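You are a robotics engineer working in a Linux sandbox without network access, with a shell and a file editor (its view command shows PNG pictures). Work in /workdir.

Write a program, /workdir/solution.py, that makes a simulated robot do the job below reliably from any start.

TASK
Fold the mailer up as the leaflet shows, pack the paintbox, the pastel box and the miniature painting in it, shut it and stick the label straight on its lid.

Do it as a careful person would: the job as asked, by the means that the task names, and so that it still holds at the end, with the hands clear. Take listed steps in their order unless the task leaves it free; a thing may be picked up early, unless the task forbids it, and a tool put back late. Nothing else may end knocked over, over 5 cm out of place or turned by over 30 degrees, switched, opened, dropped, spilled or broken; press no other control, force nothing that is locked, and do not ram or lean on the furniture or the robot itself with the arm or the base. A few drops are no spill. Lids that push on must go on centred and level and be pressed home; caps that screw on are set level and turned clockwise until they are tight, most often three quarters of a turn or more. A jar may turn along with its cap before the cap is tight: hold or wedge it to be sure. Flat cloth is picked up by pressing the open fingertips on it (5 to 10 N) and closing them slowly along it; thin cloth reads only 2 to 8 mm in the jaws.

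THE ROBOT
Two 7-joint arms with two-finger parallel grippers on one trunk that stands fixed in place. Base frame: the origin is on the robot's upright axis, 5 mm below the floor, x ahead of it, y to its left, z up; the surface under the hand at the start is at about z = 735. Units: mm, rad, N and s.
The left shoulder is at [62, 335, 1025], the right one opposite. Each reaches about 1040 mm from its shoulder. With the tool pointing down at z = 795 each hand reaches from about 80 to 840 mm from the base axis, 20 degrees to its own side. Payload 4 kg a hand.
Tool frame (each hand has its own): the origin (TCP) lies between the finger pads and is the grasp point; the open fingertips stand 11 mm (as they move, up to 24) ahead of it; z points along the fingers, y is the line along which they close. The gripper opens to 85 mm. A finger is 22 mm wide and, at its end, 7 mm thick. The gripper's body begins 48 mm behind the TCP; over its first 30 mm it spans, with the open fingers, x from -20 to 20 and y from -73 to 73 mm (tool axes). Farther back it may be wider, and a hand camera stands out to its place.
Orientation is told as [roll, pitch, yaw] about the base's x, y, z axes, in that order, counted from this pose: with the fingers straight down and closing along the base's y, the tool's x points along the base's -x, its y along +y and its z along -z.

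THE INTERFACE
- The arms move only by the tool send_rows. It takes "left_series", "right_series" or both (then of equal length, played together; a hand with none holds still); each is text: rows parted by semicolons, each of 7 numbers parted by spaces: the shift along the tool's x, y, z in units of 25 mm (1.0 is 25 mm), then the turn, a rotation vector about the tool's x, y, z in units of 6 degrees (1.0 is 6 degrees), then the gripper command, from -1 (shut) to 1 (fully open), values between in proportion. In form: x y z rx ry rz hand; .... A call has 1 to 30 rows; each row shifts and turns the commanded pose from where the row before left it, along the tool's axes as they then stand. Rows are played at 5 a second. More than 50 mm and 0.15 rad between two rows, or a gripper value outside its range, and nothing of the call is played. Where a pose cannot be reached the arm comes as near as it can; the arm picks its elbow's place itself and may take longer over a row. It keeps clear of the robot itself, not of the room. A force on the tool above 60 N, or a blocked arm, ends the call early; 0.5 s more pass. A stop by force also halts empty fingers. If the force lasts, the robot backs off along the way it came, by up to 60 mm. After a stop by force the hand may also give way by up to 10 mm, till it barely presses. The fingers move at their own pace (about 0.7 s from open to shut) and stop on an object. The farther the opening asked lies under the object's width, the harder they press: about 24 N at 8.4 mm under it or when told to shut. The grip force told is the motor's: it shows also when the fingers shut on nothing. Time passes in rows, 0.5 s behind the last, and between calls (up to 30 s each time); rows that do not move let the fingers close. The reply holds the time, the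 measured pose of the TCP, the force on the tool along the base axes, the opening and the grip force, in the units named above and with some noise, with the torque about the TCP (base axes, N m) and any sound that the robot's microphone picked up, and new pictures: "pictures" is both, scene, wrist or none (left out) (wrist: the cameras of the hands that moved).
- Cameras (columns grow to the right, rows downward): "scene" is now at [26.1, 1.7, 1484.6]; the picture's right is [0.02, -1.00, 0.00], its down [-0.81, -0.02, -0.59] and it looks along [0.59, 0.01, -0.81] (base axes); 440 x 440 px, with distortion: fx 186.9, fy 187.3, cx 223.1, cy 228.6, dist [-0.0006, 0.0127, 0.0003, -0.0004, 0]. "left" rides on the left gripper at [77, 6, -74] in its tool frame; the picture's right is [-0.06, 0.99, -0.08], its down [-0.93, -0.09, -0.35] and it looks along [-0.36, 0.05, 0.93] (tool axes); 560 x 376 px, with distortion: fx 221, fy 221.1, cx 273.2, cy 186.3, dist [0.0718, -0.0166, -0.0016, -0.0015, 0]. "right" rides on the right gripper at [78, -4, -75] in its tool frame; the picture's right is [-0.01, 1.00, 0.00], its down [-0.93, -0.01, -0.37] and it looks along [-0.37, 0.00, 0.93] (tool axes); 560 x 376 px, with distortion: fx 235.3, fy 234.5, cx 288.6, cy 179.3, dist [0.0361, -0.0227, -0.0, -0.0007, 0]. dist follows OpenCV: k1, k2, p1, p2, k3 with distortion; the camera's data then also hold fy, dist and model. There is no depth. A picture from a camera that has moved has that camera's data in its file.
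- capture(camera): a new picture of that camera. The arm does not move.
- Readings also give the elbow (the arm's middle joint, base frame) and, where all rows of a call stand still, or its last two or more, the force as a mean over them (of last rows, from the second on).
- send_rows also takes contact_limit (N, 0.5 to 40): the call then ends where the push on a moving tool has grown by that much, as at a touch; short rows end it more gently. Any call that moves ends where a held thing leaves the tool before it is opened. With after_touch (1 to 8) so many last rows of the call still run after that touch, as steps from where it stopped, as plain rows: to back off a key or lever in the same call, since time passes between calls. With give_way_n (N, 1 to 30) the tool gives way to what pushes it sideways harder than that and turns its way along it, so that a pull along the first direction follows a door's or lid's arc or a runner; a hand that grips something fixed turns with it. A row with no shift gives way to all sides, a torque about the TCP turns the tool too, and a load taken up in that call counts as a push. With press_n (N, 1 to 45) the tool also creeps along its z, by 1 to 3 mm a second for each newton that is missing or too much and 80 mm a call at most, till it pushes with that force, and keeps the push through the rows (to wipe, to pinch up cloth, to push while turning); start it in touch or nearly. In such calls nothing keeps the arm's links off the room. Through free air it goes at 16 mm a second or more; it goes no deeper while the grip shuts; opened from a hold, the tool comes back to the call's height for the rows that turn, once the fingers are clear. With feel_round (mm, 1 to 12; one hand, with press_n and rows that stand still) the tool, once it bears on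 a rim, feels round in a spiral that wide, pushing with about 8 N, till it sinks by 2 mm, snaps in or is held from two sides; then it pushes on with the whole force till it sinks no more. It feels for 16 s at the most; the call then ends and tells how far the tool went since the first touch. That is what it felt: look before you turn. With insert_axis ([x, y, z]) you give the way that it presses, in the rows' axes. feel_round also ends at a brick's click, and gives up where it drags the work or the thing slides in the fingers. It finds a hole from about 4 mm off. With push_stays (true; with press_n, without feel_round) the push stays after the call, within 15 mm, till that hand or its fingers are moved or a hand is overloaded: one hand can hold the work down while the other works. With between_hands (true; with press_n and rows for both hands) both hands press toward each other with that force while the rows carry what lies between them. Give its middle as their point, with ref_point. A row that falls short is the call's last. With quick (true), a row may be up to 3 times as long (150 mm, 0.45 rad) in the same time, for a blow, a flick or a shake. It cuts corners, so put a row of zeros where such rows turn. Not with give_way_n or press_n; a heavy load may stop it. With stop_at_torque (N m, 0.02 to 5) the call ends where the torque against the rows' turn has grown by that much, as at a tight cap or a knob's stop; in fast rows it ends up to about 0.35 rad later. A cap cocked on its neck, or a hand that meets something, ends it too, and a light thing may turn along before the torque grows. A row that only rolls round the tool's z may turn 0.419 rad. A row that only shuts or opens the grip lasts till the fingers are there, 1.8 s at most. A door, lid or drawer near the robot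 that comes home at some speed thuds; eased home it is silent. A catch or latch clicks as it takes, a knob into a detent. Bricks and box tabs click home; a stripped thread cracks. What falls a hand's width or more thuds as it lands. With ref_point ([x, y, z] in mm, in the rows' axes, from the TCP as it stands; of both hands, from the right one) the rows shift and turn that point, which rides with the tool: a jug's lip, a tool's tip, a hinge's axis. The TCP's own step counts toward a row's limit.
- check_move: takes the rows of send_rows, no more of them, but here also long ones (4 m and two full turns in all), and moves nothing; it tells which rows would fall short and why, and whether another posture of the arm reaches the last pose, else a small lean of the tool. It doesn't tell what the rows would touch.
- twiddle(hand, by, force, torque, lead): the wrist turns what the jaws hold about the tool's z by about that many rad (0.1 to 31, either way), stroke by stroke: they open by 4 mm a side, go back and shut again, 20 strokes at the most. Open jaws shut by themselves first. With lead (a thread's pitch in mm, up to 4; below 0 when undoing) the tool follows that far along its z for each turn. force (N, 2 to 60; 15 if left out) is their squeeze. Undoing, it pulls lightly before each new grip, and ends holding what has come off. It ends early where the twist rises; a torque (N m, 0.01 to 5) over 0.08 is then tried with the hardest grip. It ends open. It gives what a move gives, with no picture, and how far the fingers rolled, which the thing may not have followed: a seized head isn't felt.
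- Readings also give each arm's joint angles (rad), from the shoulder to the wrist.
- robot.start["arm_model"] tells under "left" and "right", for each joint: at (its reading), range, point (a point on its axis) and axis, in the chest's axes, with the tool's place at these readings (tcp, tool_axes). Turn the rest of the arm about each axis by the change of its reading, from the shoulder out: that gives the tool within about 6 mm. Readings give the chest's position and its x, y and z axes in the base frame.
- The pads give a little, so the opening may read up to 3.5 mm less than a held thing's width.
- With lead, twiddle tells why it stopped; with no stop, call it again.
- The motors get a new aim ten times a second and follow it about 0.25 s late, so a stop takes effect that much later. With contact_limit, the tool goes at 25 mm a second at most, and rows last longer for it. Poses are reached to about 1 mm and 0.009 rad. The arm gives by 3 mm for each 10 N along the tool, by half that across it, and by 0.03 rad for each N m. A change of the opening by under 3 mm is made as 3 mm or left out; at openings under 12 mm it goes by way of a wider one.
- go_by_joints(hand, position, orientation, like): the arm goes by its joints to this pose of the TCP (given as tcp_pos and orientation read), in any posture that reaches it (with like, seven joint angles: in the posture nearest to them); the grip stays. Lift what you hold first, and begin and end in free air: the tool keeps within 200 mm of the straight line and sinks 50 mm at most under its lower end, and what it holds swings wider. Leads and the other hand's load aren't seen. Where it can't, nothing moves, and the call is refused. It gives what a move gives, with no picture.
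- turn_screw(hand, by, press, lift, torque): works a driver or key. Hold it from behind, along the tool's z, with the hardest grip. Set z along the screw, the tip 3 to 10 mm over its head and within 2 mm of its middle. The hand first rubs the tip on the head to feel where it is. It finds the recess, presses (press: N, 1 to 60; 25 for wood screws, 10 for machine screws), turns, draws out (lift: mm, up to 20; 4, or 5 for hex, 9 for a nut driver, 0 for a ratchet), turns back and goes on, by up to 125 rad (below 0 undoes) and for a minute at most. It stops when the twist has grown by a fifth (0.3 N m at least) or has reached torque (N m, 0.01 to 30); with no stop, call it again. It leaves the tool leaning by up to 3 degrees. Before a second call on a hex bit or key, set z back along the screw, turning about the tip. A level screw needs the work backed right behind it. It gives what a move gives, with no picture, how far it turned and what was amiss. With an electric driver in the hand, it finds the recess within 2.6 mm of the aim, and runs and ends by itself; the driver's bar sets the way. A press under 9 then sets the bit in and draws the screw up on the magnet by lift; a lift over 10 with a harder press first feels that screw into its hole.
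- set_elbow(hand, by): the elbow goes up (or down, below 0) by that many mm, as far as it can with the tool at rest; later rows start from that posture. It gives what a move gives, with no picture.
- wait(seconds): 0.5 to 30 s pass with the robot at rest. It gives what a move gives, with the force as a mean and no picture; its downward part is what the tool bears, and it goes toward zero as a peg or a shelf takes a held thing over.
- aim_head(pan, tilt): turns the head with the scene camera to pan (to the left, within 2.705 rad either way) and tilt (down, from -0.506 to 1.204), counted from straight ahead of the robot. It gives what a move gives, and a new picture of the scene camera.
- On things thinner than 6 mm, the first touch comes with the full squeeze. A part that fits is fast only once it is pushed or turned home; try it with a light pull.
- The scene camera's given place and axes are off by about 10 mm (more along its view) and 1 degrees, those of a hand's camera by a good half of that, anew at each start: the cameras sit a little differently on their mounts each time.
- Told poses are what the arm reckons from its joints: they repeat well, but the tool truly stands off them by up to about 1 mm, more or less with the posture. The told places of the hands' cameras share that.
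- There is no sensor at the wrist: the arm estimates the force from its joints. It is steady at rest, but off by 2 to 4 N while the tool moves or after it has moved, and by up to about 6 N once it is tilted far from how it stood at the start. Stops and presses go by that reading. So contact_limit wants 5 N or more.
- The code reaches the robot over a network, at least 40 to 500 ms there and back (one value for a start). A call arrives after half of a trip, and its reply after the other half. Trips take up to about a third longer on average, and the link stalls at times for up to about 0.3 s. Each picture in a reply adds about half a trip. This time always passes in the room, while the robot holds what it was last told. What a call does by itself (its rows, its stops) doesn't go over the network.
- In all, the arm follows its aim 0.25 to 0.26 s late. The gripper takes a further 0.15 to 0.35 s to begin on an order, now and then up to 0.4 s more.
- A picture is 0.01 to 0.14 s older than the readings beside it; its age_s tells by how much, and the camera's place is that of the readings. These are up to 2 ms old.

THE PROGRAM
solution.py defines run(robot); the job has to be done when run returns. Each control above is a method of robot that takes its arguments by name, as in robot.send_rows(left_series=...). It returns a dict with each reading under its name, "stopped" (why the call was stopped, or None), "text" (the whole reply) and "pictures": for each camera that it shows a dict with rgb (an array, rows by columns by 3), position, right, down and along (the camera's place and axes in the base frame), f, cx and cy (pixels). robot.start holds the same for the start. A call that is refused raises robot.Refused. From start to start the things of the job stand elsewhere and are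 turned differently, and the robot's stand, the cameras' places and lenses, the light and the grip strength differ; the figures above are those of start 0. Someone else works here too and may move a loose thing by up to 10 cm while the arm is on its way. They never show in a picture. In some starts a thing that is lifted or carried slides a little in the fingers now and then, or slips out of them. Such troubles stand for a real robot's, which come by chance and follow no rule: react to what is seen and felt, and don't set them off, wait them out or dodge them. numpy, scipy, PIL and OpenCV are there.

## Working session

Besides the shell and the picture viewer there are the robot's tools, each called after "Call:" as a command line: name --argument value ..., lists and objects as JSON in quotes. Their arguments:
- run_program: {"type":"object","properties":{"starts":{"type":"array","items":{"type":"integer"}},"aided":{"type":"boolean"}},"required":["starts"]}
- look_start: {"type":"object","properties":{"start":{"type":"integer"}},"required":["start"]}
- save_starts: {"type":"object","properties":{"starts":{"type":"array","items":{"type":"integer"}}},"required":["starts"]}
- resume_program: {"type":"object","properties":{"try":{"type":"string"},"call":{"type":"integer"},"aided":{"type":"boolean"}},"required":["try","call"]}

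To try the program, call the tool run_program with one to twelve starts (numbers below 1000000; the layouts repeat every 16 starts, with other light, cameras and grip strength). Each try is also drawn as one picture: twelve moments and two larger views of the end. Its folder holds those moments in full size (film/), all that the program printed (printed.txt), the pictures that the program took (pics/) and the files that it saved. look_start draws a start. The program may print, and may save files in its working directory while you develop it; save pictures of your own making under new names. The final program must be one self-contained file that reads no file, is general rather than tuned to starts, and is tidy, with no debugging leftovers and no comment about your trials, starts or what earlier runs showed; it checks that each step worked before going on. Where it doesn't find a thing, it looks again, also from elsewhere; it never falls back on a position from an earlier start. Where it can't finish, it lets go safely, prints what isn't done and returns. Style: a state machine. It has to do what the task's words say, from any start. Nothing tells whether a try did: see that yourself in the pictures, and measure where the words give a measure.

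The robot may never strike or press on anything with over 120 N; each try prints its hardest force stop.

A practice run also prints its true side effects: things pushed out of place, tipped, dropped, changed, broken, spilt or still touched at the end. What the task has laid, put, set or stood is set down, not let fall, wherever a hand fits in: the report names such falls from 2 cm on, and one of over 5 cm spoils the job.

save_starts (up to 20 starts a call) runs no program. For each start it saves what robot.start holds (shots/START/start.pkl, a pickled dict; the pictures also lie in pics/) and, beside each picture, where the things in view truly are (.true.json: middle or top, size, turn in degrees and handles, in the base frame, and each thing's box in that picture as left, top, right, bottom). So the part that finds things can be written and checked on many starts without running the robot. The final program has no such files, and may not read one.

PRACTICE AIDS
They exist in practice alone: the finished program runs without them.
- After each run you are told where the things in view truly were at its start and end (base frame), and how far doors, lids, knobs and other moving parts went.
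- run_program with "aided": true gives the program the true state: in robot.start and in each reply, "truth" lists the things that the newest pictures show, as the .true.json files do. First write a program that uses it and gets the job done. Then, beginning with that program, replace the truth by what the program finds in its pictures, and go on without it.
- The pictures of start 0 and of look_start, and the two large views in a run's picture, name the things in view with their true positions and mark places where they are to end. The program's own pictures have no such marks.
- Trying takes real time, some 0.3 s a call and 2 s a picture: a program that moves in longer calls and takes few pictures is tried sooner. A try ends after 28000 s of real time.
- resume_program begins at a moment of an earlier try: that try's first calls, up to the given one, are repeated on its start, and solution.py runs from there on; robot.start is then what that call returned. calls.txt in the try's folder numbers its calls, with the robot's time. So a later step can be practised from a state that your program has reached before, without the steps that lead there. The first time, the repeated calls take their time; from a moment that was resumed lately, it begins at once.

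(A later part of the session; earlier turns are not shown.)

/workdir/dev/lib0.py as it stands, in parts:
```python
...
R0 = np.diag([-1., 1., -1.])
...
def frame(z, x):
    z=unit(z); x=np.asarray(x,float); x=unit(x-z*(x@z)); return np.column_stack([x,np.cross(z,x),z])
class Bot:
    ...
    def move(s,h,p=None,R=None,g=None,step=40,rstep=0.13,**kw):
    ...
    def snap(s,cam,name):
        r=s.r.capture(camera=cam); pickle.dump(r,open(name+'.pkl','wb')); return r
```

```bash
cd /workdir && ls -R runs/002_start13; cat runs/002_start13/calls.txt | cut -c1-300 | head -30
```

```text
runs/002_start13:
calls.txt
f0.pkl
f1.pkl
f2.pkl
film
film.png
leaf.pkl
leaf1.pkl
leaf2.pkl
m0.pkl
m1.pkl
m2.pkl
m3.pkl
pics
printed.txt
sc.pkl
solution.py

runs/002_start13/film:
00_0s.png
01_5s.png
02_5s.png
03_12s.png
04_18s.png
05_18s.png
06_26s.png
07_26s.png
08_30s.png
09_36s.png
10_36s.png
11_36s.png

runs/002_start13/pics:
000_left.json
000_left.png
000_right.json
000_right.png
000_scene.json
000_scene.png
002_left.json
002_left.png
005_left.json
005_left.png
007_left.json
007_left.png
011_right.json
011_right.png
014_right.json
014_right.png
016_right.json
016_right.png
019_right.json
019_right.png
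021_right.json
021_right.png
022_scene.json
022_scene.png
024_right.json
024_right.png
027_right.json
027_right.png
1 3.1 s send_rows
2 3.4 s capture
3 5.3 s send_rows
4 5.6 s capture
5 7.8 s send_rows
6 8.1 s capture
7 12.3 s send_rows
8 15.6 s send_rows
9 15.9 s capture
10 17.9 s send_rows
11 18.2 s capture
12 21.3 s send_rows
13 21.6 s capture
14 25.6 s send_rows
15 25.9 s capture
16 29.6 s send_rows
17 29.8 s capture
18 30.3 s capture
19 33.4 s send_rows
20 33.8 s capture
21 35.7 s send_rows
22 36.0 s capture
```

View /workdir/runs/002_start13/film.png

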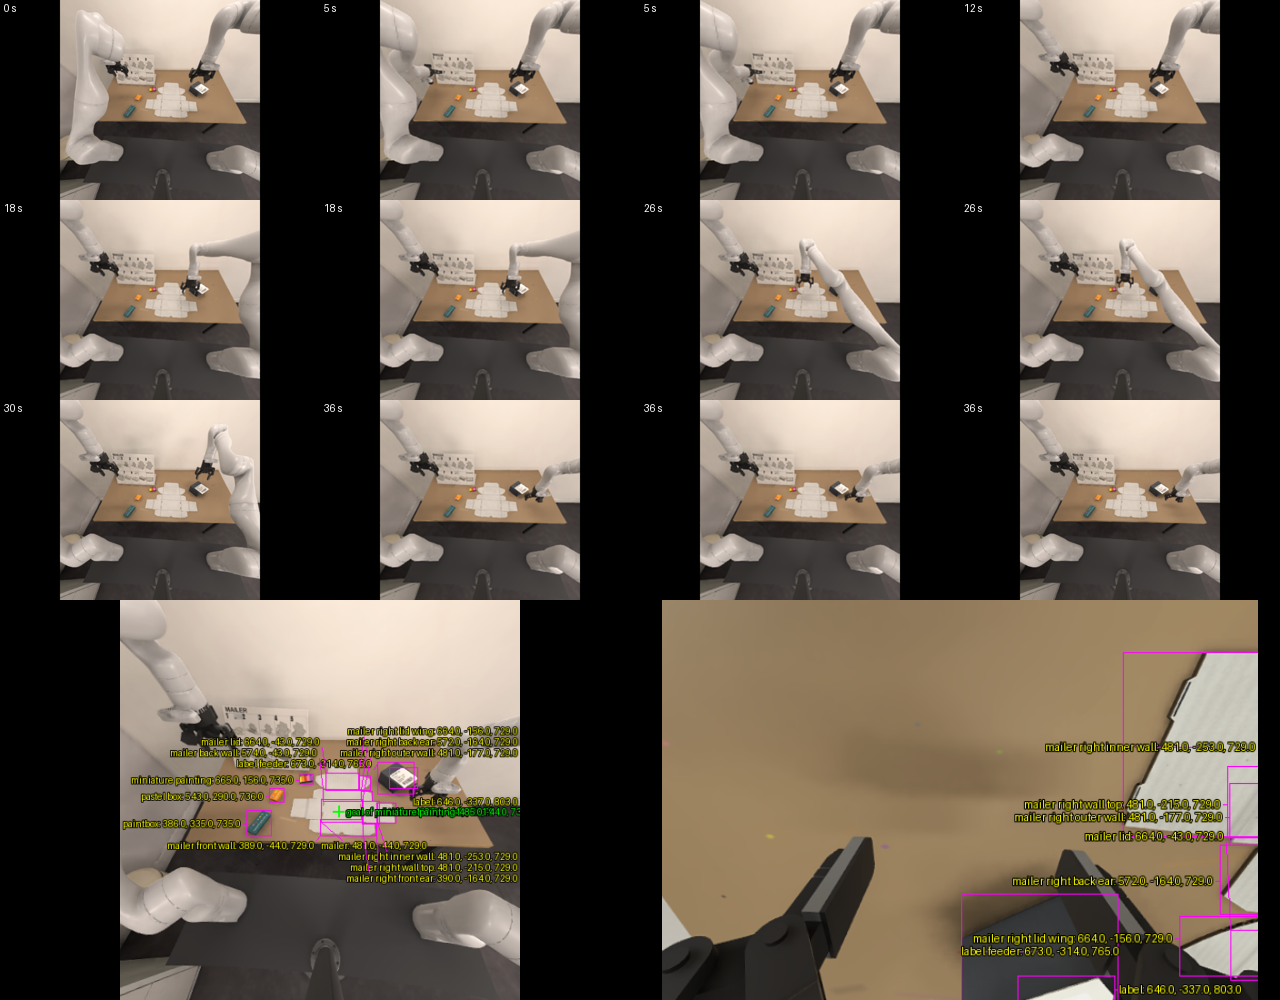

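```bash
cd /workdir && cat > dev/mont.py <<'E'
import sys,cv2,numpy as np
# mont.py out scale cols [-r] files
out,sc,cols=sys.argv[1],float(sys.argv[2]),int(sys.argv[3]); fs=sys.argv[4:]
rot='-r' in fs; fs=[f for f in fs if f!='-r']
ims=[]
for f in fs:
    im=cv2.imread(f)
    if 'scene' in f or 'film' in f: im=im[60:436] if im.shape[0]==440 else im
    elif rot: im=im[::-1,::-1]
    im=cv2.resize(im,None,fx=sc,fy=sc,interpolation=cv2.INTER_CUBIC if sc>1 else cv2.INTER_AREA)
    cv2.putText(im,f.split('/')[-1][:-4],(4,16),0,0.5,(0,255,255),1); ims.append(im)
H=max(i.shape[0] for i in ims);W=max(i.shape[1] for i in ims)
rows=(len(ims)+cols-1)//cols
g=np.zeros((rows*H,cols*W,3),np.uint8)
for k,i in enumerate(ims): g[k//cols*H:k//cols*H+i.shape[0],k%cols*W:k%cols*W+i.shape[1]]=i
cv2.imwrite(out,g)
E
R=runs/002_start13/pics; python3 dev/mont.py pics/a.png 2.5 1 -r $R/002_left.png;  python3 dev/mont.py pics/b.png 2.5 1 -r $R/005_left.png;  python3 dev/mont.py pics/c.png 2.5 1 -r $R/007_left.png; python3 dev/mont.py pics/d.png 1.4 2 -r $R/0{11,14,16,19,21,24}_right.png
```

```text
(no output)
```

View /workdir/pics/b.png

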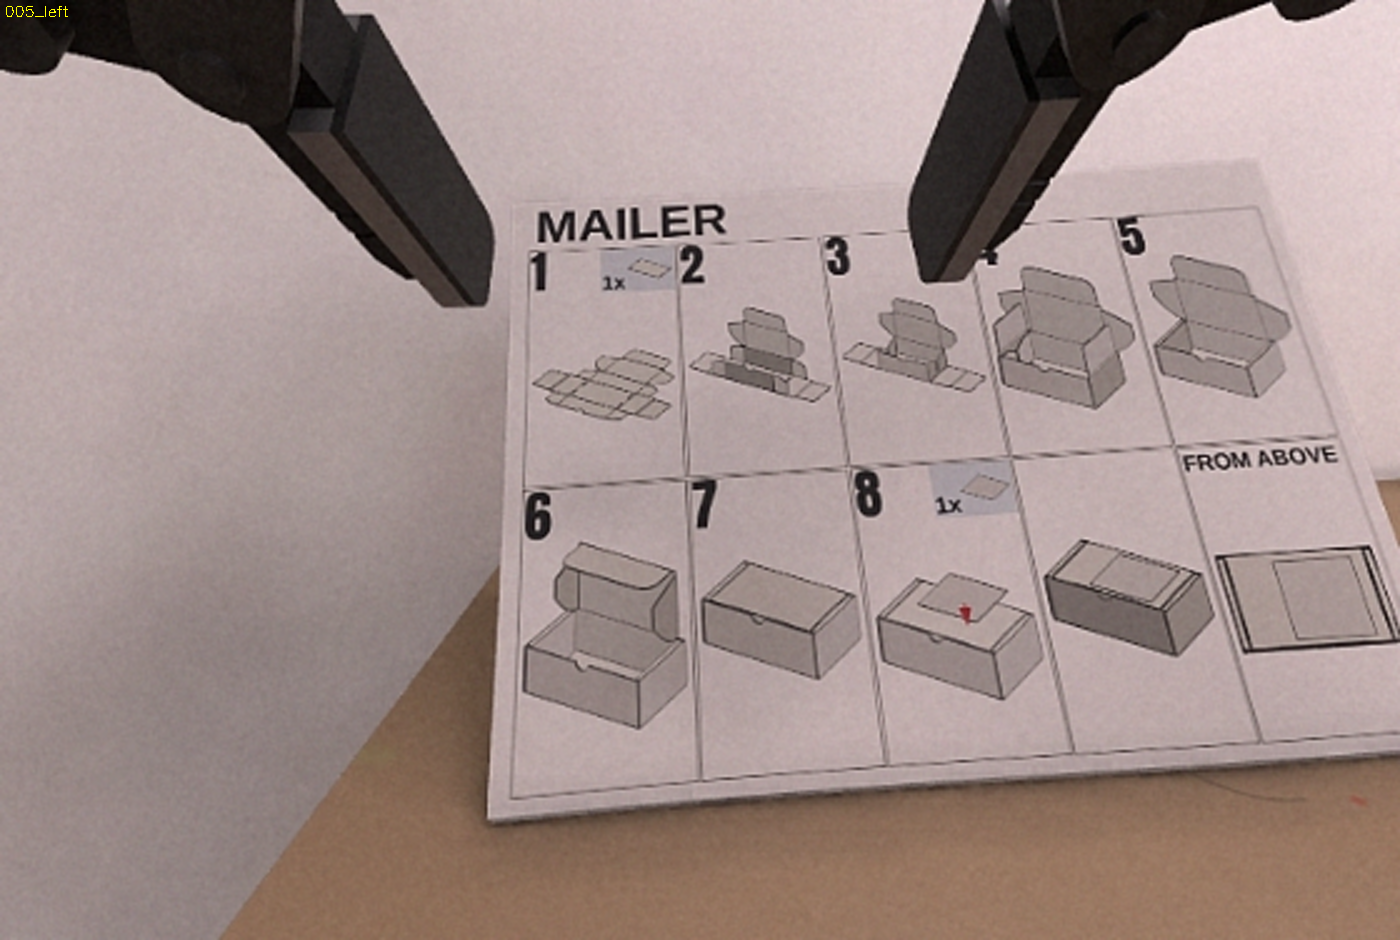

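View /workdir/pics/c.png

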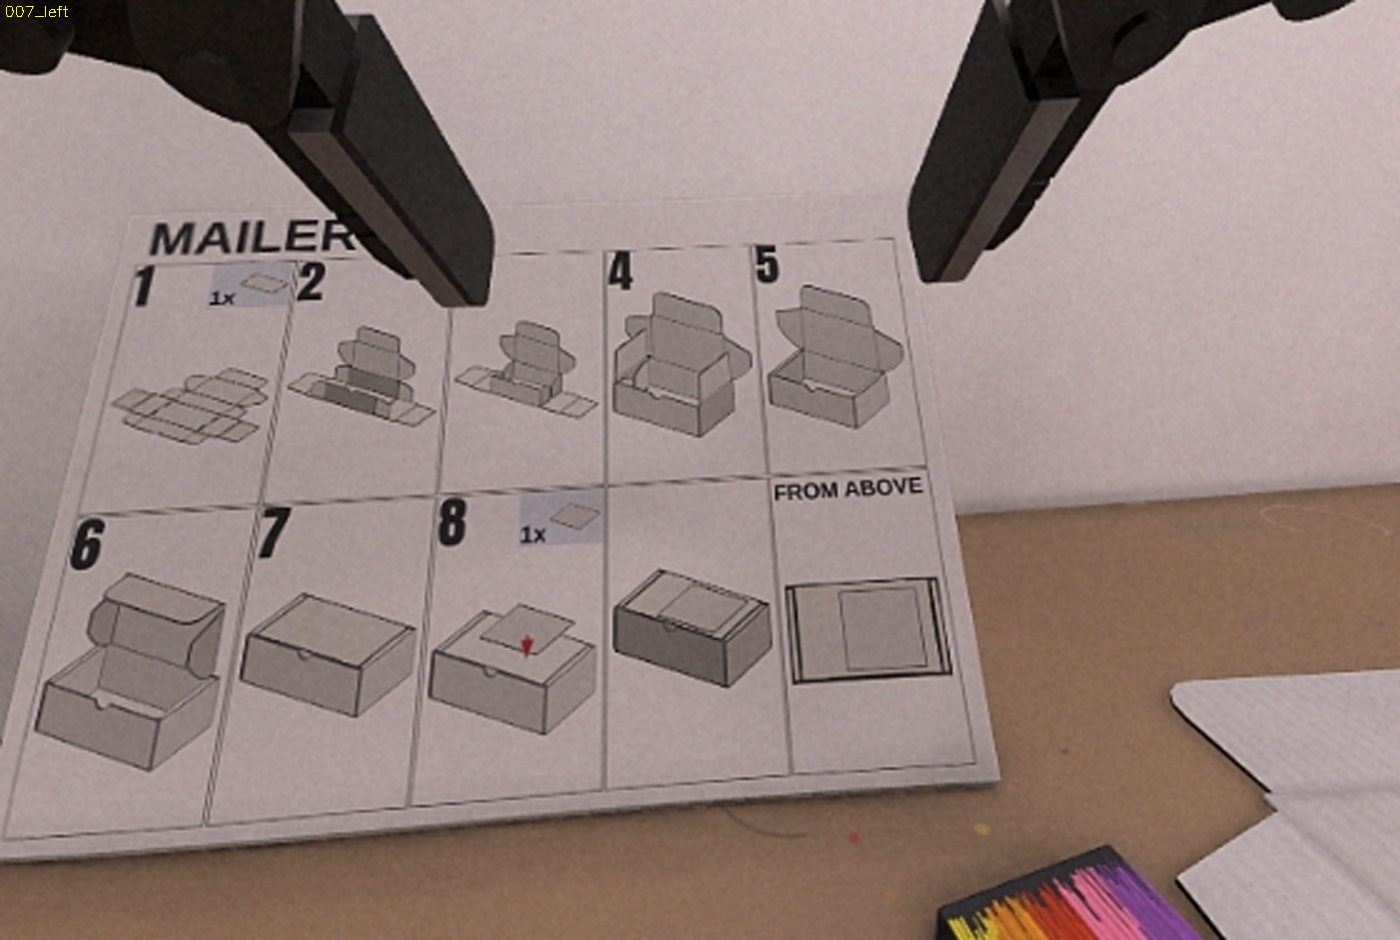

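View /workdir/pics/d.png

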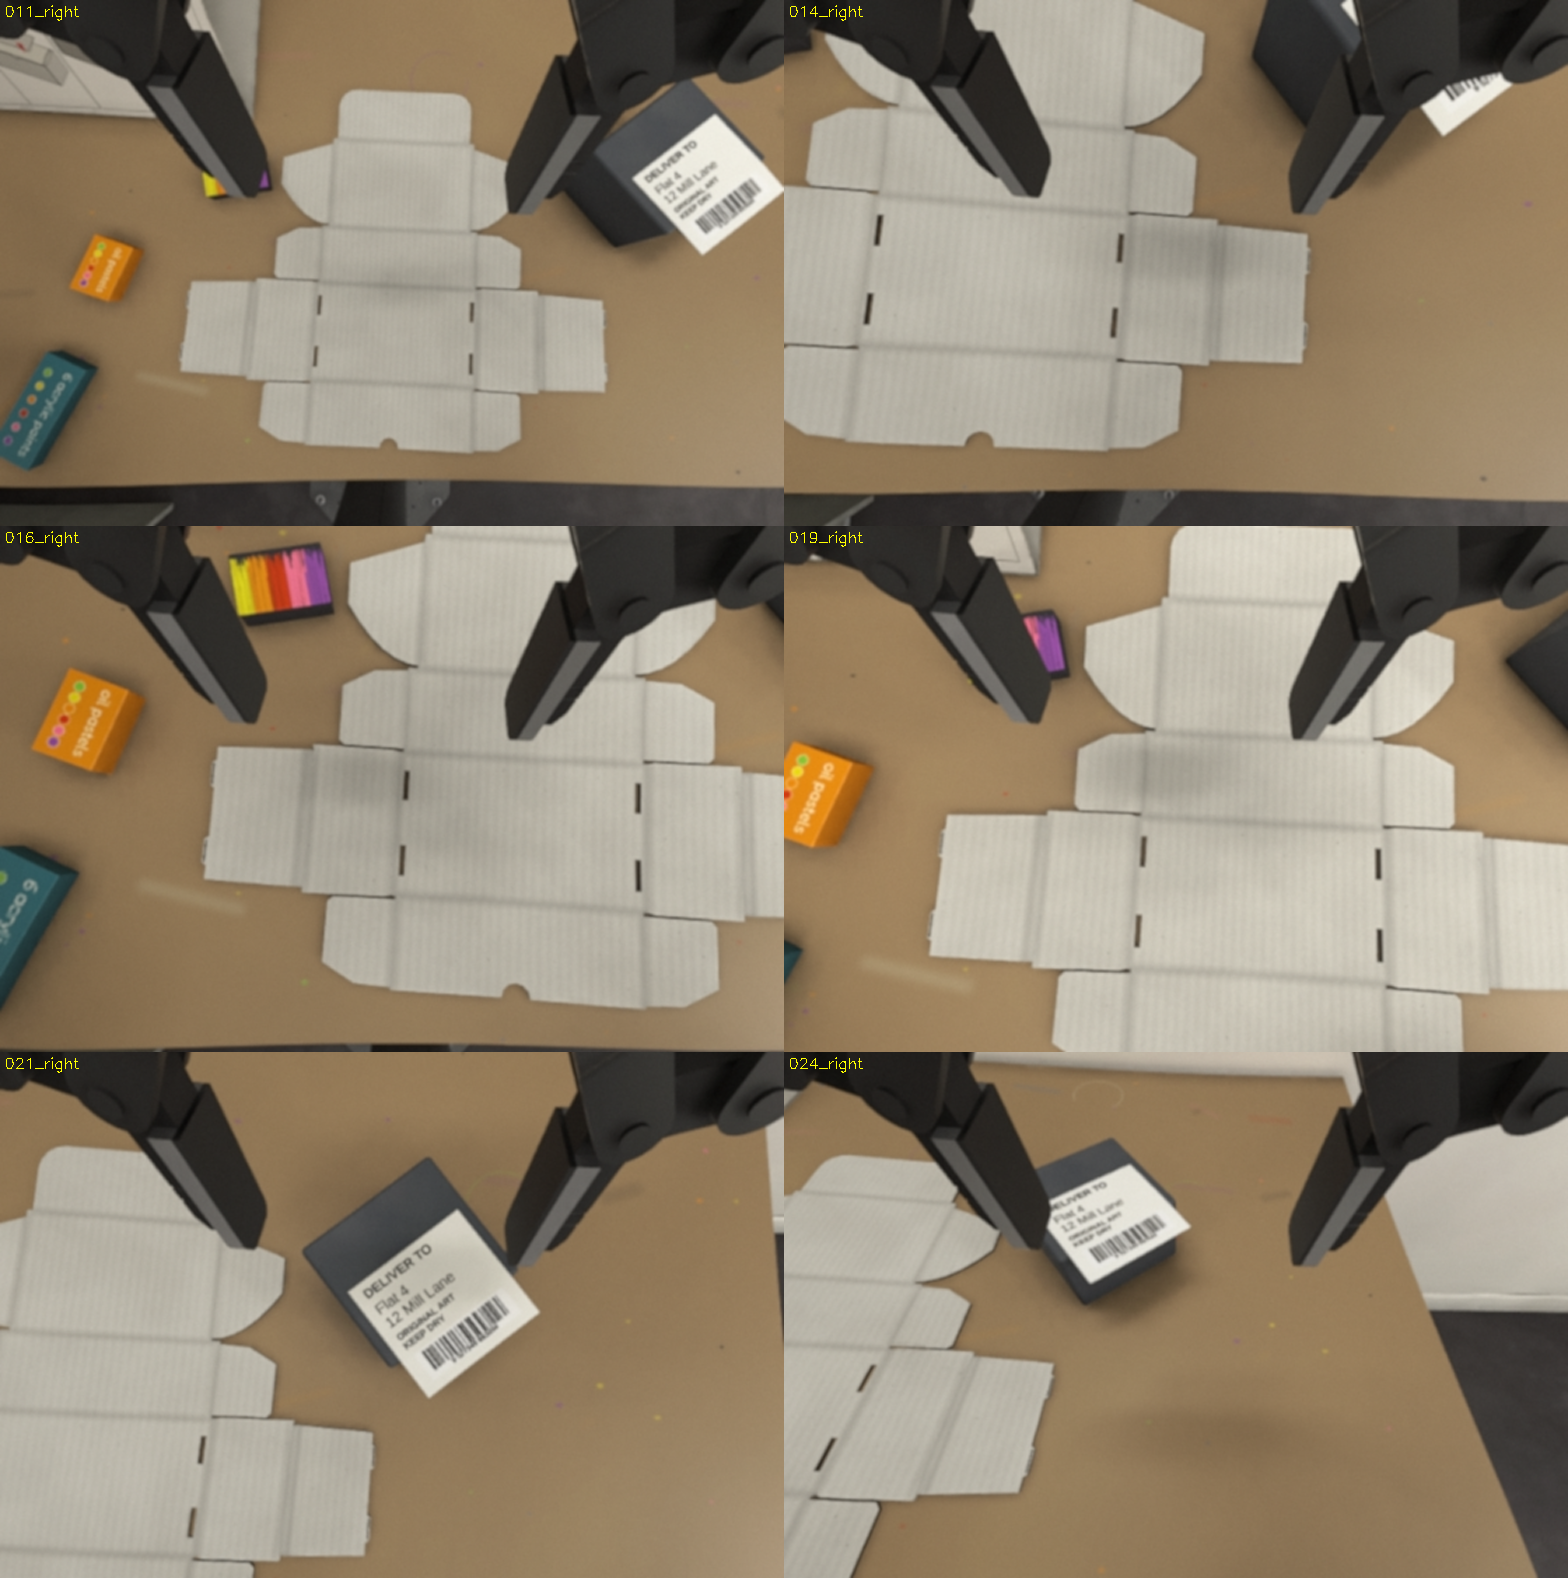

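```bash
cd /workdir && cat > t2.py <<'E'
import json,pickle,numpy as np,cv2,glob,collections
acc=collections.defaultdict(list)
for s in range(16):
    th={}
    for c in ['scene','left','right']:
        for t in json.load(open(f'shots/{s}/pics/000_{c}.true.json'))['things']: th[t['name']]=t
    m=th['mailer']; a=np.radians(m['yaw']); R=np.array([[np.cos(a),-np.sin(a),0],[np.sin(a),np.cos(a),0],[0,0,1]])
    for n,t in th.items():
        if 'moves' in t:
            f=lambda p:R.T@(np.array(p)-m['centre'])
            acc[n].append(np.r_[f(t['centre']),f(t['pivot']),R.T@t['axis'],f(t['handles'][0]) if 'handles' in t else [0,0,0]])
np.set_printoptions(precision=1,suppress=True,linewidth=200)
for n in sorted(acc): print('%-26s'%n,len(acc[n]),np.mean(acc[n],0))
for f in ['m0','m1','m3','f0','sc']:
    r=pickle.load(open(f'runs/002_start13/{f}.pkl','rb'))
    print(f,type(r['truth']),[t['name'] for t in r['truth']])
print(r['truth'])
E
python3 t2.py
cat > dev/cam.py <<'E'
import numpy as np, cv2, json
def load(path):
    d=json.load(open(path[:-4]+'.json')); d['rgb']=cv2.imread(path)[:,:,::-1].copy()
    for k in ('position','right','down','along','dist'): d[k]=np.array(d[k],float)
    return d
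def project(c,P):
    d=np.asarray(P,float)-c['position']; z=d@c['along']; x=(d@c['right'])/z; y=(d@c['down'])/z
    k1,k2,p1,p2,k3=c['dist']; r=x*x+y*y; g=1+k1*r+k2*r*r+k3*r**3
    u=c['f']*(x*g+2*p1*x*y+p2*(r+2*x*x))+c['cx']; v=c['fy']*(y*g+p1*(r+2*y*y)+2*p2*x*y)+c['cy']
    bad=(z<=1)|(r>3.2)
    return np.stack([np.where(bad,-999,u),np.where(bad,-999,v)],-1)
def rect(c,o,ex,ey,xr,yr,s):
    X,Y=np.meshgrid(np.arange(xr[0],xr[1],1/s),np.arange(yr[1],yr[0],-1/s))
    uv=project(c,np.array(o)+X[...,None]*np.array(ex)+Y[...,None]*np.array(ey)).astype(np.float32)
    return cv2.remap(c['rgb'],uv[...,0],uv[...,1],cv2.INTER_CUBIC)
E
cat > t3.py <<'E'
import sys; sys.path.insert(0,'dev')
from cam import *
c=load('runs/002_start13/pics/011_right.png')
s=2.8
im=rect(c,[481,-44,731],[0,-1,0],[1,0,0],(-270,270),(-150,320),s)
for x in range(-260,270,20):
    cv2.line(im,(int((x+270)*s),0),(int((x+270)*s),im.shape[0]),(0,0,255) if x%100==0 else (120,120,255),1); cv2.putText(im,str(x),(int((x+270)*s),12),0,0.4,(255,255,0))
for y in range(-140,320,20):
    cv2.line(im,(0,int((320-y)*s)),(im.shape[1],int((320-y)*s)),(0,0,255) if y%100==0 else (120,120,255),1); cv2.putText(im,str(y),(0,int((320-y)*s)),0,0.4,(255,255,0))
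cv2.imwrite('pics/a.png',im[:,:,::-1])
E
python3 t3.py
```

```text
mailer back wall           14 [-0.  92.8  0.   0.1 57.5  0.   1.  -0.   0.   0.   0.   0. ]
mailer front wall          9 [  0.2 -92.3   0.   -0.1 -57.6   0.   -1.    0.    0.    0.    0.    0. ]
mailer left back ear       7 [-120.4   91.6    0.   -94.5   93.5    0.     0.     1.     0.  -140.1   87.8    0. ]
mailer left front ear      6 [-120.9  -90.9    0.   -95.1  -93.3    0.     0.     1.     0.  -140.7  -87.     0. ]
mailer left inner wall     9 [-209.3    0.2    0.  -175.     0.1    0.     0.     1.     0.  -236.4    0.3    0. ]
mailer left lid wing       3 [-111.7  183.8    0.   -86.   182.6    0.     0.     1.     0.  -139.   195.     0. ]
mailer left outer wall     9 [-133.3    0.3    0.   -98.1    0.3    0.     0.     1.     0.     0.     0.     0. ]
mailer left wall top       8 [-171.9    0.2    0.  -168.1    0.3    0.     0.     1.     0.     0.     0.     0. ]
mailer lid                 8 [  0.  183.5   0.    0.  127.7   0.    1.   -0.    0.    0.    0.    0. ]
mailer right back ear      14 [120.7  91.    0.   94.9  93.    0.   -0.   -1.    0.  140.5  87.2   0. ]
mailer right front ear     11 [120.4 -91.4   0.   95.  -93.3   0.   -0.   -1.    0.  140.4 -87.2   0. ]
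mailer right inner wall    11 [209.5  -0.2   0.  175.1  -0.    0.   -0.   -1.    0.  236.3  -0.3   0. ]
mailer right lid wing      11 [113.2 183.1   0.   87.1 181.7   0.   -0.   -1.    0.  140.1 194.2   0. ]
mailer right outer wall    12 [133.5   0.1   0.   98.1   0.1   0.    0.   -1.    0.    0.    0.    0. ]
mailer right wall top      11 [171.8  -0.    0.  168.2  -0.1   0.   -0.   -1.    0.    0.    0.    0. ]
mailer tuck flap           5 [  0.4 270.8   0.    0.4 239.1   0.    1.   -0.    0.    0.6 294.1   0. ]
m0 <class 'list'> ['mailer', 'paintbox', 'mailer inside', 'pastel box', 'miniature painting', 'label', 'mailer back wall', 'mailer lid', 'mailer right back ear', 'mailer left back ear', 'mailer right lid wing', 'mailer right outer wall', 'mailer left lid wing', 'mailer left outer wall', 'mailer front wall', 'mailer right wall top']
m1 <class 'list'> ['mailer', 'paintbox', 'mailer inside', 'pastel box', 'miniature painting', 'label', 'mailer right outer wall', 'mailer right wall top', 'mailer right back ear', 'mailer right inner wall', 'mailer right front ear', 'mailer right lid wing', 'mailer back wall', 'label feeder', 'mailer front wall', 'mailer lid']
m3 <class 'list'> ['mailer', 'paintbox', 'mailer inside', 'pastel box', 'miniature painting', 'label', 'mailer left back ear', 'mailer back wall', 'mailer left lid wing', 'mailer lid', 'mailer left outer wall', 'mailer left wall top', 'mailer left inner wall', 'mailer right back ear', 'mailer tuck flap', 'mailer left front ear']
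f0 <class 'list'> ['mailer', 'paintbox', 'mailer inside', 'pastel box', 'miniature painting', 'label', 'label feeder', 'mailer right lid wing', 'mailer right back ear', 'mailer right inner wall', 'mailer right wall top', 'mailer right outer wall', 'mailer lid', 'mailer back wall', 'mailer tuck flap', 'mailer right front ear']
sc <class 'list'> ['mailer', 'paintbox', 'mailer inside', 'pastel box', 'miniature painting', 'label', 'label feeder', 'mailer right lid wing', 'mailer right back ear', 'mailer right inner wall', 'mailer right wall top', 'mailer right outer wall', 'mailer lid', 'mailer back wall', 'mailer tuck flap', 'mailer right front ear']
[{'name': 'mailer', 'centre': [481.0, -44.0, 729.0], 'size': [196.0, 115.0, 3.0], 'yaw': -90.0, 'tilt': 0, 'foot_top_z': [728.0, 731.0]}, {'name': 'paintbox', 'centre': [386.0, 335.0, 735.0], 'size': [115.0, 48.0, 15.0], 'yaw': 157.0, 'tilt': 0, 'foot_top_z': [728.0, 743.0]}, {'name': 'mailer inside', 'top': [485.0, -44.0, 731.0], 'size': [152.0, 88.0], 'yaw': -90.0}, {'name': 'pastel box', 'centre': [543.0, 290.0, 736.0], 'size': [65.0, 45.0, 16.0], 'yaw': 163.0, 'tilt': 0, 'foot_top_z': [728.0, 744.0]}, {'name': 'miniature painting', 'centre': [665.0, 156.0, 735.0], 'size': [72.0, 48.0, 15.0], 'yaw': -76.0, 'tilt': 0, 'foot_top_z': [728.0, 743.0]}, {'name': 'label', 'centre': [646.0, -337.0, 803.0], 'size': [100.0, 95.0, 0.0], 'yaw': -49.0, 'tilt': 0, 'foot_top_z': [802.0, 804.0]}, {'name': 'label feeder', 'centre': [673.0, -314.0, 765.0], 'size': [120.0, 118.0, 75.0], 'yaw': -49.0, 'tilt': 0, 'foot_top_z': [728.0, 803.0]}, {'name': 'mailer right lid wing', 'centre': [664.0, -156.0, 729.0], 'handles': [[675.0, -183.0, 729.0]], 'moves': 'turns', 'axis': [-1.0, 0.0, 0.0], 'pivot': [663.0, -130.0, 729.0], 'now': 0.0, 'shut_open':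 [90.0, 0.0]}, {'name': 'mailer right back ear', 'centre': [572.0, -164.0, 729.0], 'handles': [[568.0, -184.0, 729.0]], 'moves': 'turns', 'axis': [-1.0, 0.0, 0.0], 'pivot': [574.0, -138.0, 729.0], 'now': 0.0, 'shut_open': [90.0, 0.0]}, {'name': 'mailer right inner wall', 'centre': [481.0, -253.0, 729.0], 'handles': [[481.0, -280.0, 729.0]], 'moves': 'turns', 'axis': [-1.0, 0.0, 0.0], 'pivot': [481.0, -219.0, 729.0], 'now': 0.0, 'shut_open': [90.0, 0.0]}, {'name': 'mailer right wall top', 'centre': [481.0, -215.0, 729.0], 'moves': 'turns', 'axis': [-1.0, 0.0, 0.0], 'pivot': [481.0, -212.0, 729.0], 'now': 0.0, 'shut_open': [90.0, 0.0]}, {'name': 'mailer right outer wall', 'centre': [481.0, -177.0, 729.0], 'moves': 'turns', 'axis': [-1.0, 0.0, 0.0], 'pivot': [481.0, -142.0, 729.0], 'now': -0.0, 'shut_open': [90.0, 0.0]}, {'name': 'mailer lid', 'centre': [664.0, -43.0, 729.0], 'moves': 'turns', 'axis': [0.0, -1.0, 0.0], 'pivot': [608.0, -43.0, 729.0], 'now': -0.0, 'shut_open': [90.0, 0.0]}, {'name': 'mailer back wall', 'centre': [574.0, -43.0, 729.0], 'moves': 'turns', 'axis': [0.0, -1.0, 0.0], 'pivot': [538.0, -44.0, 729.0], 'now': -0.0, 'shut_open': [90.0, 0.0]}, {'name': 'mailer tuck flap', 'centre': [752.0, -43.0, 729.0], 'handles': [[775.0, -43.0, 729.0]], 'moves': 'turns', 'axis': [0.0, -1.0, 0.0], 'pivot': [720.0, -43.0, 729.0], 'now': -0.0, 'shut_open': [90.0, 0.0]}, {'name': 'mailer right front ear', 'centre': [390.0, -164.0, 729.0], 'handles': [[394.0, -184.0, 729.0]], 'moves': 'turns', 'axis': [-1.0, 0.0, 0.0], 'pivot': [388.0, -139.0, 729.0], 'now': -0.0, 'shut_open': [90.0, 0.0]}]
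```

View /workdir/pics/a.png

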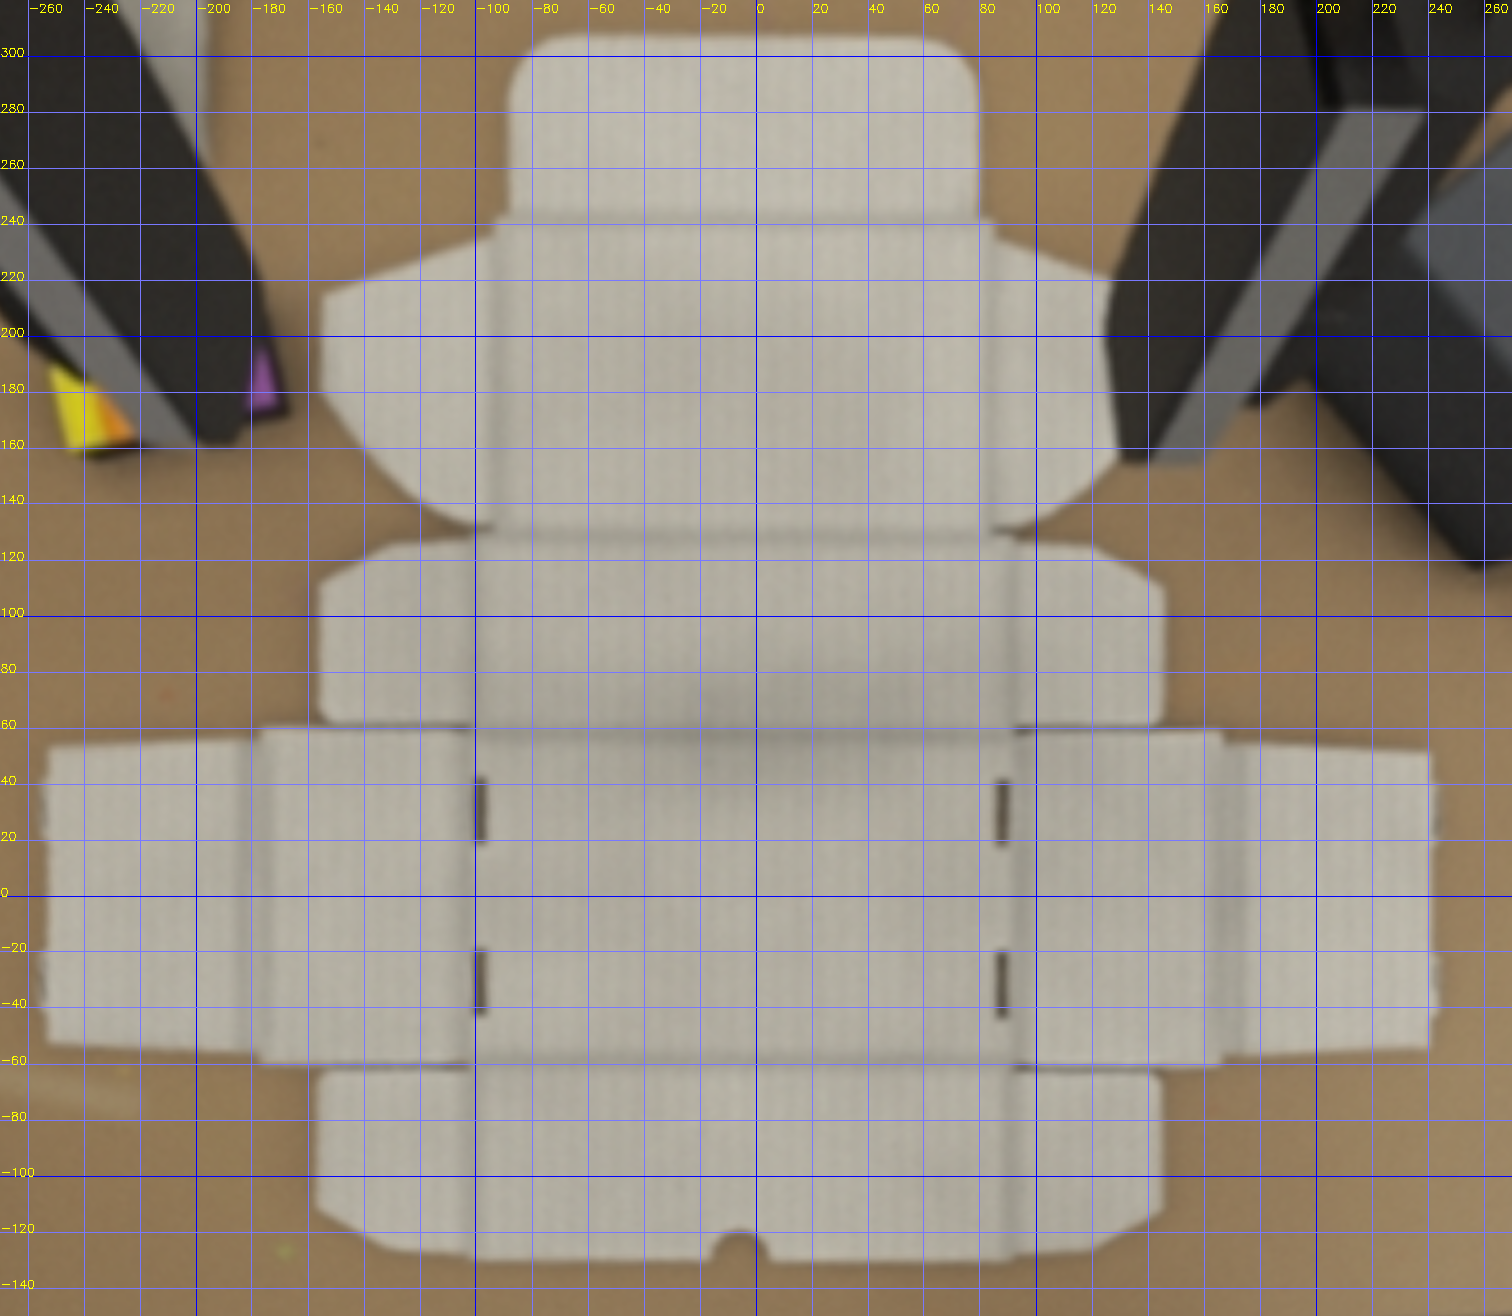

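```bash
cd /workdir
cat dev/lib0.py > solution.py; cat >> solution.py <<'E'
def run(robot):
    b=Bot(robot)
    def show(tag,h='right'):
        r=b.last; print(tag,r['t'],r[h+'_tcp_pos'],r[h+'_orientation'],r[h+'_force'],r[h+'_opening'],r['stopped'])
    b.move('right',[450,-60,950],R0,g=0)
    b.move('left',[450,200,1000],frame([0,-1,-0.4],[0,0,-1]) if 0 else frame([-0.37,-0.93,0],[-1,0,0])); show('l','left')
    b.snap('left','g0')
    b.move('right',R=frame([0,0,-1],[0,1,0])); b.snap('left','g1')
    b.move('right',g=85); b.move('right'); b.snap('left','g2')
    b.move('right',R=R0,g=0)
    b.move('right',R=frame([0,0,-1],[0,-1,0]),g=0); b.snap('left','g3')
    b.move('right',R=R0)
    b.move('left',[450,300,1000],R0)
    b.move('right',[420,-350,850]); b.move('right',[420,-350,770]); show('above')
    for i in range(3):
        b.last=robot.send_rows(right_series='0 0 0 0 0 0 -1;0 0 0 0 0 0 -1'); show('zero')
    b.move('right',[420,-350,745],step=1.5,contact_limit=6); show('touch'); print(b.last['text'])
    for i in range(2):
        b.last=robot.send_rows(right_series='0 0 0 0 0 0 -1;0 0 0 0 0 0 -1'); show('zero')
    for i in range(5):
        b.last=robot.send_rows(right_series='0 0 0.04 0 0 0 -1;0 0 0 0 0 0 -1;0 0 0 0 0 0 -1'); show('dn1')
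    b.last=robot.wait(seconds=3); show('wait')
    b.move('left',[450,320,1000],R0); show('leftmoved')
    for i in range(2):
        b.last=robot.send_rows(right_series='0 0 0 0 0 0 -1;0 0 0 0 0 0 -1'); show('zero')
    for i in range(8):
        b.last=robot.send_rows(right_series='0 0 -0.04 0 0 0 -1;0 0 0 0 0 0 -1;0 0 0 0 0 0 -1'); show('up1')
    b.last=robot.send_rows(right_series=';'.join(['0 0 0 0 0 0 -1']*10),press_n=12,push_stays=True); show('press'); print(b.last['text'])
    b.move('left',[450,300,1000],R0); show('leftmoved')
    b.last=robot.wait(seconds=3); show('wait')
    b.last=robot.send_rows(right_series='0 0 -1 0 0 0 -1;0 0 0 0 0 0 -1'); show('up25')
    print(robot.check_move(right_series='0 0 -4 0 0 0 -1;-30 0 0 0 0 0 -1'))
E
```

```text
(no output)
```

Call:
run_program --starts '[13]' --aided true

```text
start 13: the program ran to its end; ended at 76 s after 43 calls; force stops 0; side effects: none; picture: runs/003_start13/film.png
truly, at the start (base frame, mm): mailer middle [481.0, -44.0, 729.0], turned -90.0 degrees; paintbox middle [386.0, 335.0, 735.0], turned 157.0 degrees; mailer inside top [485.0, -44.0, 731.0], turned -90.0 degrees; pastel box middle [543.0, 290.0, 736.0], turned 163.0 degrees; miniature painting middle [665.0, 156.0, 735.0], turned -76.0 degrees; label middle [646.0, -337.0, 803.0], turned -49.0 degrees; leaflet middle [825.0, 358.0, 860.0], turned -90.0 degrees; mailer right wall top middle [481.0, -215.0, 729.0], turned to 0.0 degrees (shut 90.0, open 0.0); mailer right outer wall middle [481.0, -177.0, 729.0], turned to -0.0 degrees (shut 90.0, open 0.0); mailer right inner wall middle [481.0, -253.0, 729.0], turned to 0.0 degrees (shut 90.0, open 0.0); mailer right back ear middle [572.0, -164.0, 729.0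], turned to 0.0 degrees (shut 90.0, open 0.0); mailer right front ear middle [390.0, -164.0, 729.0], turned to -0.0 degrees (shut 90.0, open 0.0); label feeder middle [673.0, -314.0, 765.0], turned -49.0 degrees; mailer left inner wall middle [481.0, 166.0, 729.0], turned to 0.0 degrees (shut 90.0, open 0.0); mailer right lid wing middle [664.0, -156.0, 729.0], turned to 0.0 degrees (shut 90.0, open 0.0); mailer back wall middle [574.0, -43.0, 729.0], turned to -0.0 degrees (shut 90.0, open 0.0)
truly, at the end (base frame, mm): mailer middle [481.0, -44.0, 729.0], turned -90.0 degrees; paintbox middle [386.0, 335.0, 735.0], turned 157.0 degrees; mailer inside top [485.0, -44.0, 731.0], turned -90.0 degrees; pastel box middle [543.0, 290.0, 736.0], turned 163.0 degrees; miniature painting middle [665.0, 156.0, 735.0], turned -76.0 degrees; label middle [646.0, -337.0, 803.0], turned -49.0 degrees; mailer right inner wall middle [481.0, -253.0, 729.0], turned to 0.0 degrees (shut 90.0, open 0.0); mailer right wall top middle [481.0, -215.0, 729.0], turned to 0.0 degrees (shut 90.0, open 0.0); mailer right outer wall middle [481.0, -177.0, 729.0], turned to -0.0 degrees (shut 90.0, open 0.0); mailer right front ear middle [390.0, -164.0, 729.0], turned to -0.0 degrees (shut 90.0, open 0.0); mailer right back ear middle [572.0, -164.0, 729.0], turned to 0.0 degrees (shut 90.0, open 0.0); label feeder middle [673.0, -314.0, 765.0], turned -49.0 degrees; mailer left inner wall middle [481.0, 166.0, 729.0], turned to 0.0 degrees (shut 90.0, open 0.0); mailer front wall middle [389.0, -44.0, 729.0], turned to 0.0 degrees (shut 90.0, open 0.0); mailer right lid wing middle [664.0, -156.0, 729.0], turned to 0.0 degrees (shut 90.0, open 0.0); mailer left wall top middle [481.0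, 128.0, 729.0], turned to 0.0 degrees (shut 90.0, open 0.0)
truly, parts that move: mailer right wall top turns from 90 (shut) to 0 (open) degrees: 0 at the start, 0 to 0 on the way, 0 at the end; mailer right outer wall turns from 90 (shut) to 0 (open) degrees: -0 at the start, -0 to -0 on the way, -0 at the end; mailer right inner wall turns from 90 (shut) to 0 (open) degrees: 0 at the start, 0 to 0 on the way, 0 at the end; mailer right back ear turns from 90 (shut) to 0 (open) degrees: 0 at the start, 0 to 0 on the way, 0 at the end; mailer right front ear turns from 90 (shut) to 0 (open) degrees: -0 at the start, -0 to -0 on the way, -0 at the end; mailer left inner wall turns from 90 (shut) to 0 (open) degrees: 0 at the start, 0 to 0 on the way, 0 at the end; mailer right lid wing turns from 90 (shut) to 0 (open) degrees: 0 at the start, 0 to 0 on the way, 0 at the end; mailer back wall turns from 90 (shut) to 0 (open) degrees: -0 at the start, -0 to -0 on the way, -0 at the end
er inside', 'top': [485.0, -44.0, 731.0], 'size': [152.0, 88.0], 'yaw': -90.0}, {'name': 'pastel box', 'centre': [543.0, 290.0, 736.0], 'size': [65.0, 45.0, 16.0], 'yaw': 163.0, 'tilt': 0, 'foot_top_z': [728.0, 744.0]}, {'name': 'miniature painting', 'centre': [665.0, 156.0, 735.0], 'size': [72.0, 48.0, 15.0], 'yaw': -76.0, 'tilt': 0, 'foot_top_z': [728.0, 743.0]}, {'name': 'label', 'centre': [646.0, -337.0, 803.0], 'size': [100.0, 95.0, 0.0], 'yaw': -49.0, 'tilt': 0, 'foot_top_z': [802.0, 804.0]}, {'name': 'mailer right inner wall', 'centre': [481.0, -253.0, 729.0], 'handles': [[481.0, -280.0, 729.0]], 'moves': 'turns', 'axis': [-1.0, 0.0, 0.0], 'pivot': [481.0, -219.0, 729.0], 'now': 0.0, 'shut_open': [90.0, 0.0]}, {'name': 'mailer right wall top', 'centre': [481.0, -215.0, 729.0], 'moves':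 'turns', 'axis': [-1.0, 0.0, 0.0], 'pivot': [481.0, -212.0, 729.0], 'now': 0.0, 'shut_open': [90.0, 0.0]}, {'name': 'mailer right outer wall', 'centre': [481.0, -177.0, 729.0], 'moves': 'turns', 'axis': [-1.0, 0.0, 0.0], 'pivot': [481.0, -142.0, 729.0], 'now': -0.0, 'shut_open': [90.0, 0.0]}, {'name': 'mailer right front ear', 'centre': [390.0, -164.0, 729.0], 'handles': [[394.0, -184.0, 729.0]], 'moves': 'turns', 'axis': [-1.0, 0.0, 0.0], 'pivot': [388.0, -139.0, 729.0], 'now': -0.0, 'shut_open': [90.0, 0.0]}, {'name': 'mailer right back ear', 'centre': [572.0, -164.0, 729.0], 'handles': [[568.0, -184.0, 729.0]], 'moves': 'turns', 'axis': [-1.0, 0.0, 0.0], 'pivot': [574.0, -138.0, 729.0], 'now': 0.0, 'shut_open': [90.0, 0.0]}, {'name': 'label feeder', 'centre': [673.0, -314.0, 765.0], 'size': [120.0, 118.0, 75.0], 'yaw': -49.0, 'tilt': 0, 'foot_top_z': [728.0, 803.0]}, {'name': 'mailer left inner wall', 'centre': [481.0, 166.0, 729.0], 'handles': [[480.0, 193.0, 729.0]], 'moves': 'turns', 'axis': [1.0, 0.0, 0.0], 'pivot': [481.0, 131.0, 729.0], 'now': 0.0, 'shut_open': [90.0, 0.0]}, {'name': 'mailer front wall', 'centre': [389.0, -44.0, 729.0], 'moves': 'turns', 'axis': [0.0, 1.0, 0.0], 'pivot': [423.0, -44.0, 729.0], 'now': 0.0, 'shut_open': [90.0, 0.0]}, {'name': 'mailer right lid wing', 'centre': [664.0, -156.0, 729.0], 'handles': [[675.0, -183.0, 729.0]], 'moves': 'turns', 'axis': [-1.0, 0.0, 0.0], 'pivot': [663.0, -130.0, 729.0], 'now': 0.0, 'shut_open': [90.0, 0.0]}, {'name': 'mailer left wall top', 'centre': [481.0, 128.0, 729.0], 'moves': 'turns', 'axis': [1.0, 0.0, 0.0], 'pivot': [481.0, 125.0, 729.0], 'now': 0.0, 'shut_open': [90.0, 0.0]}], 'pictures': {}}
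```

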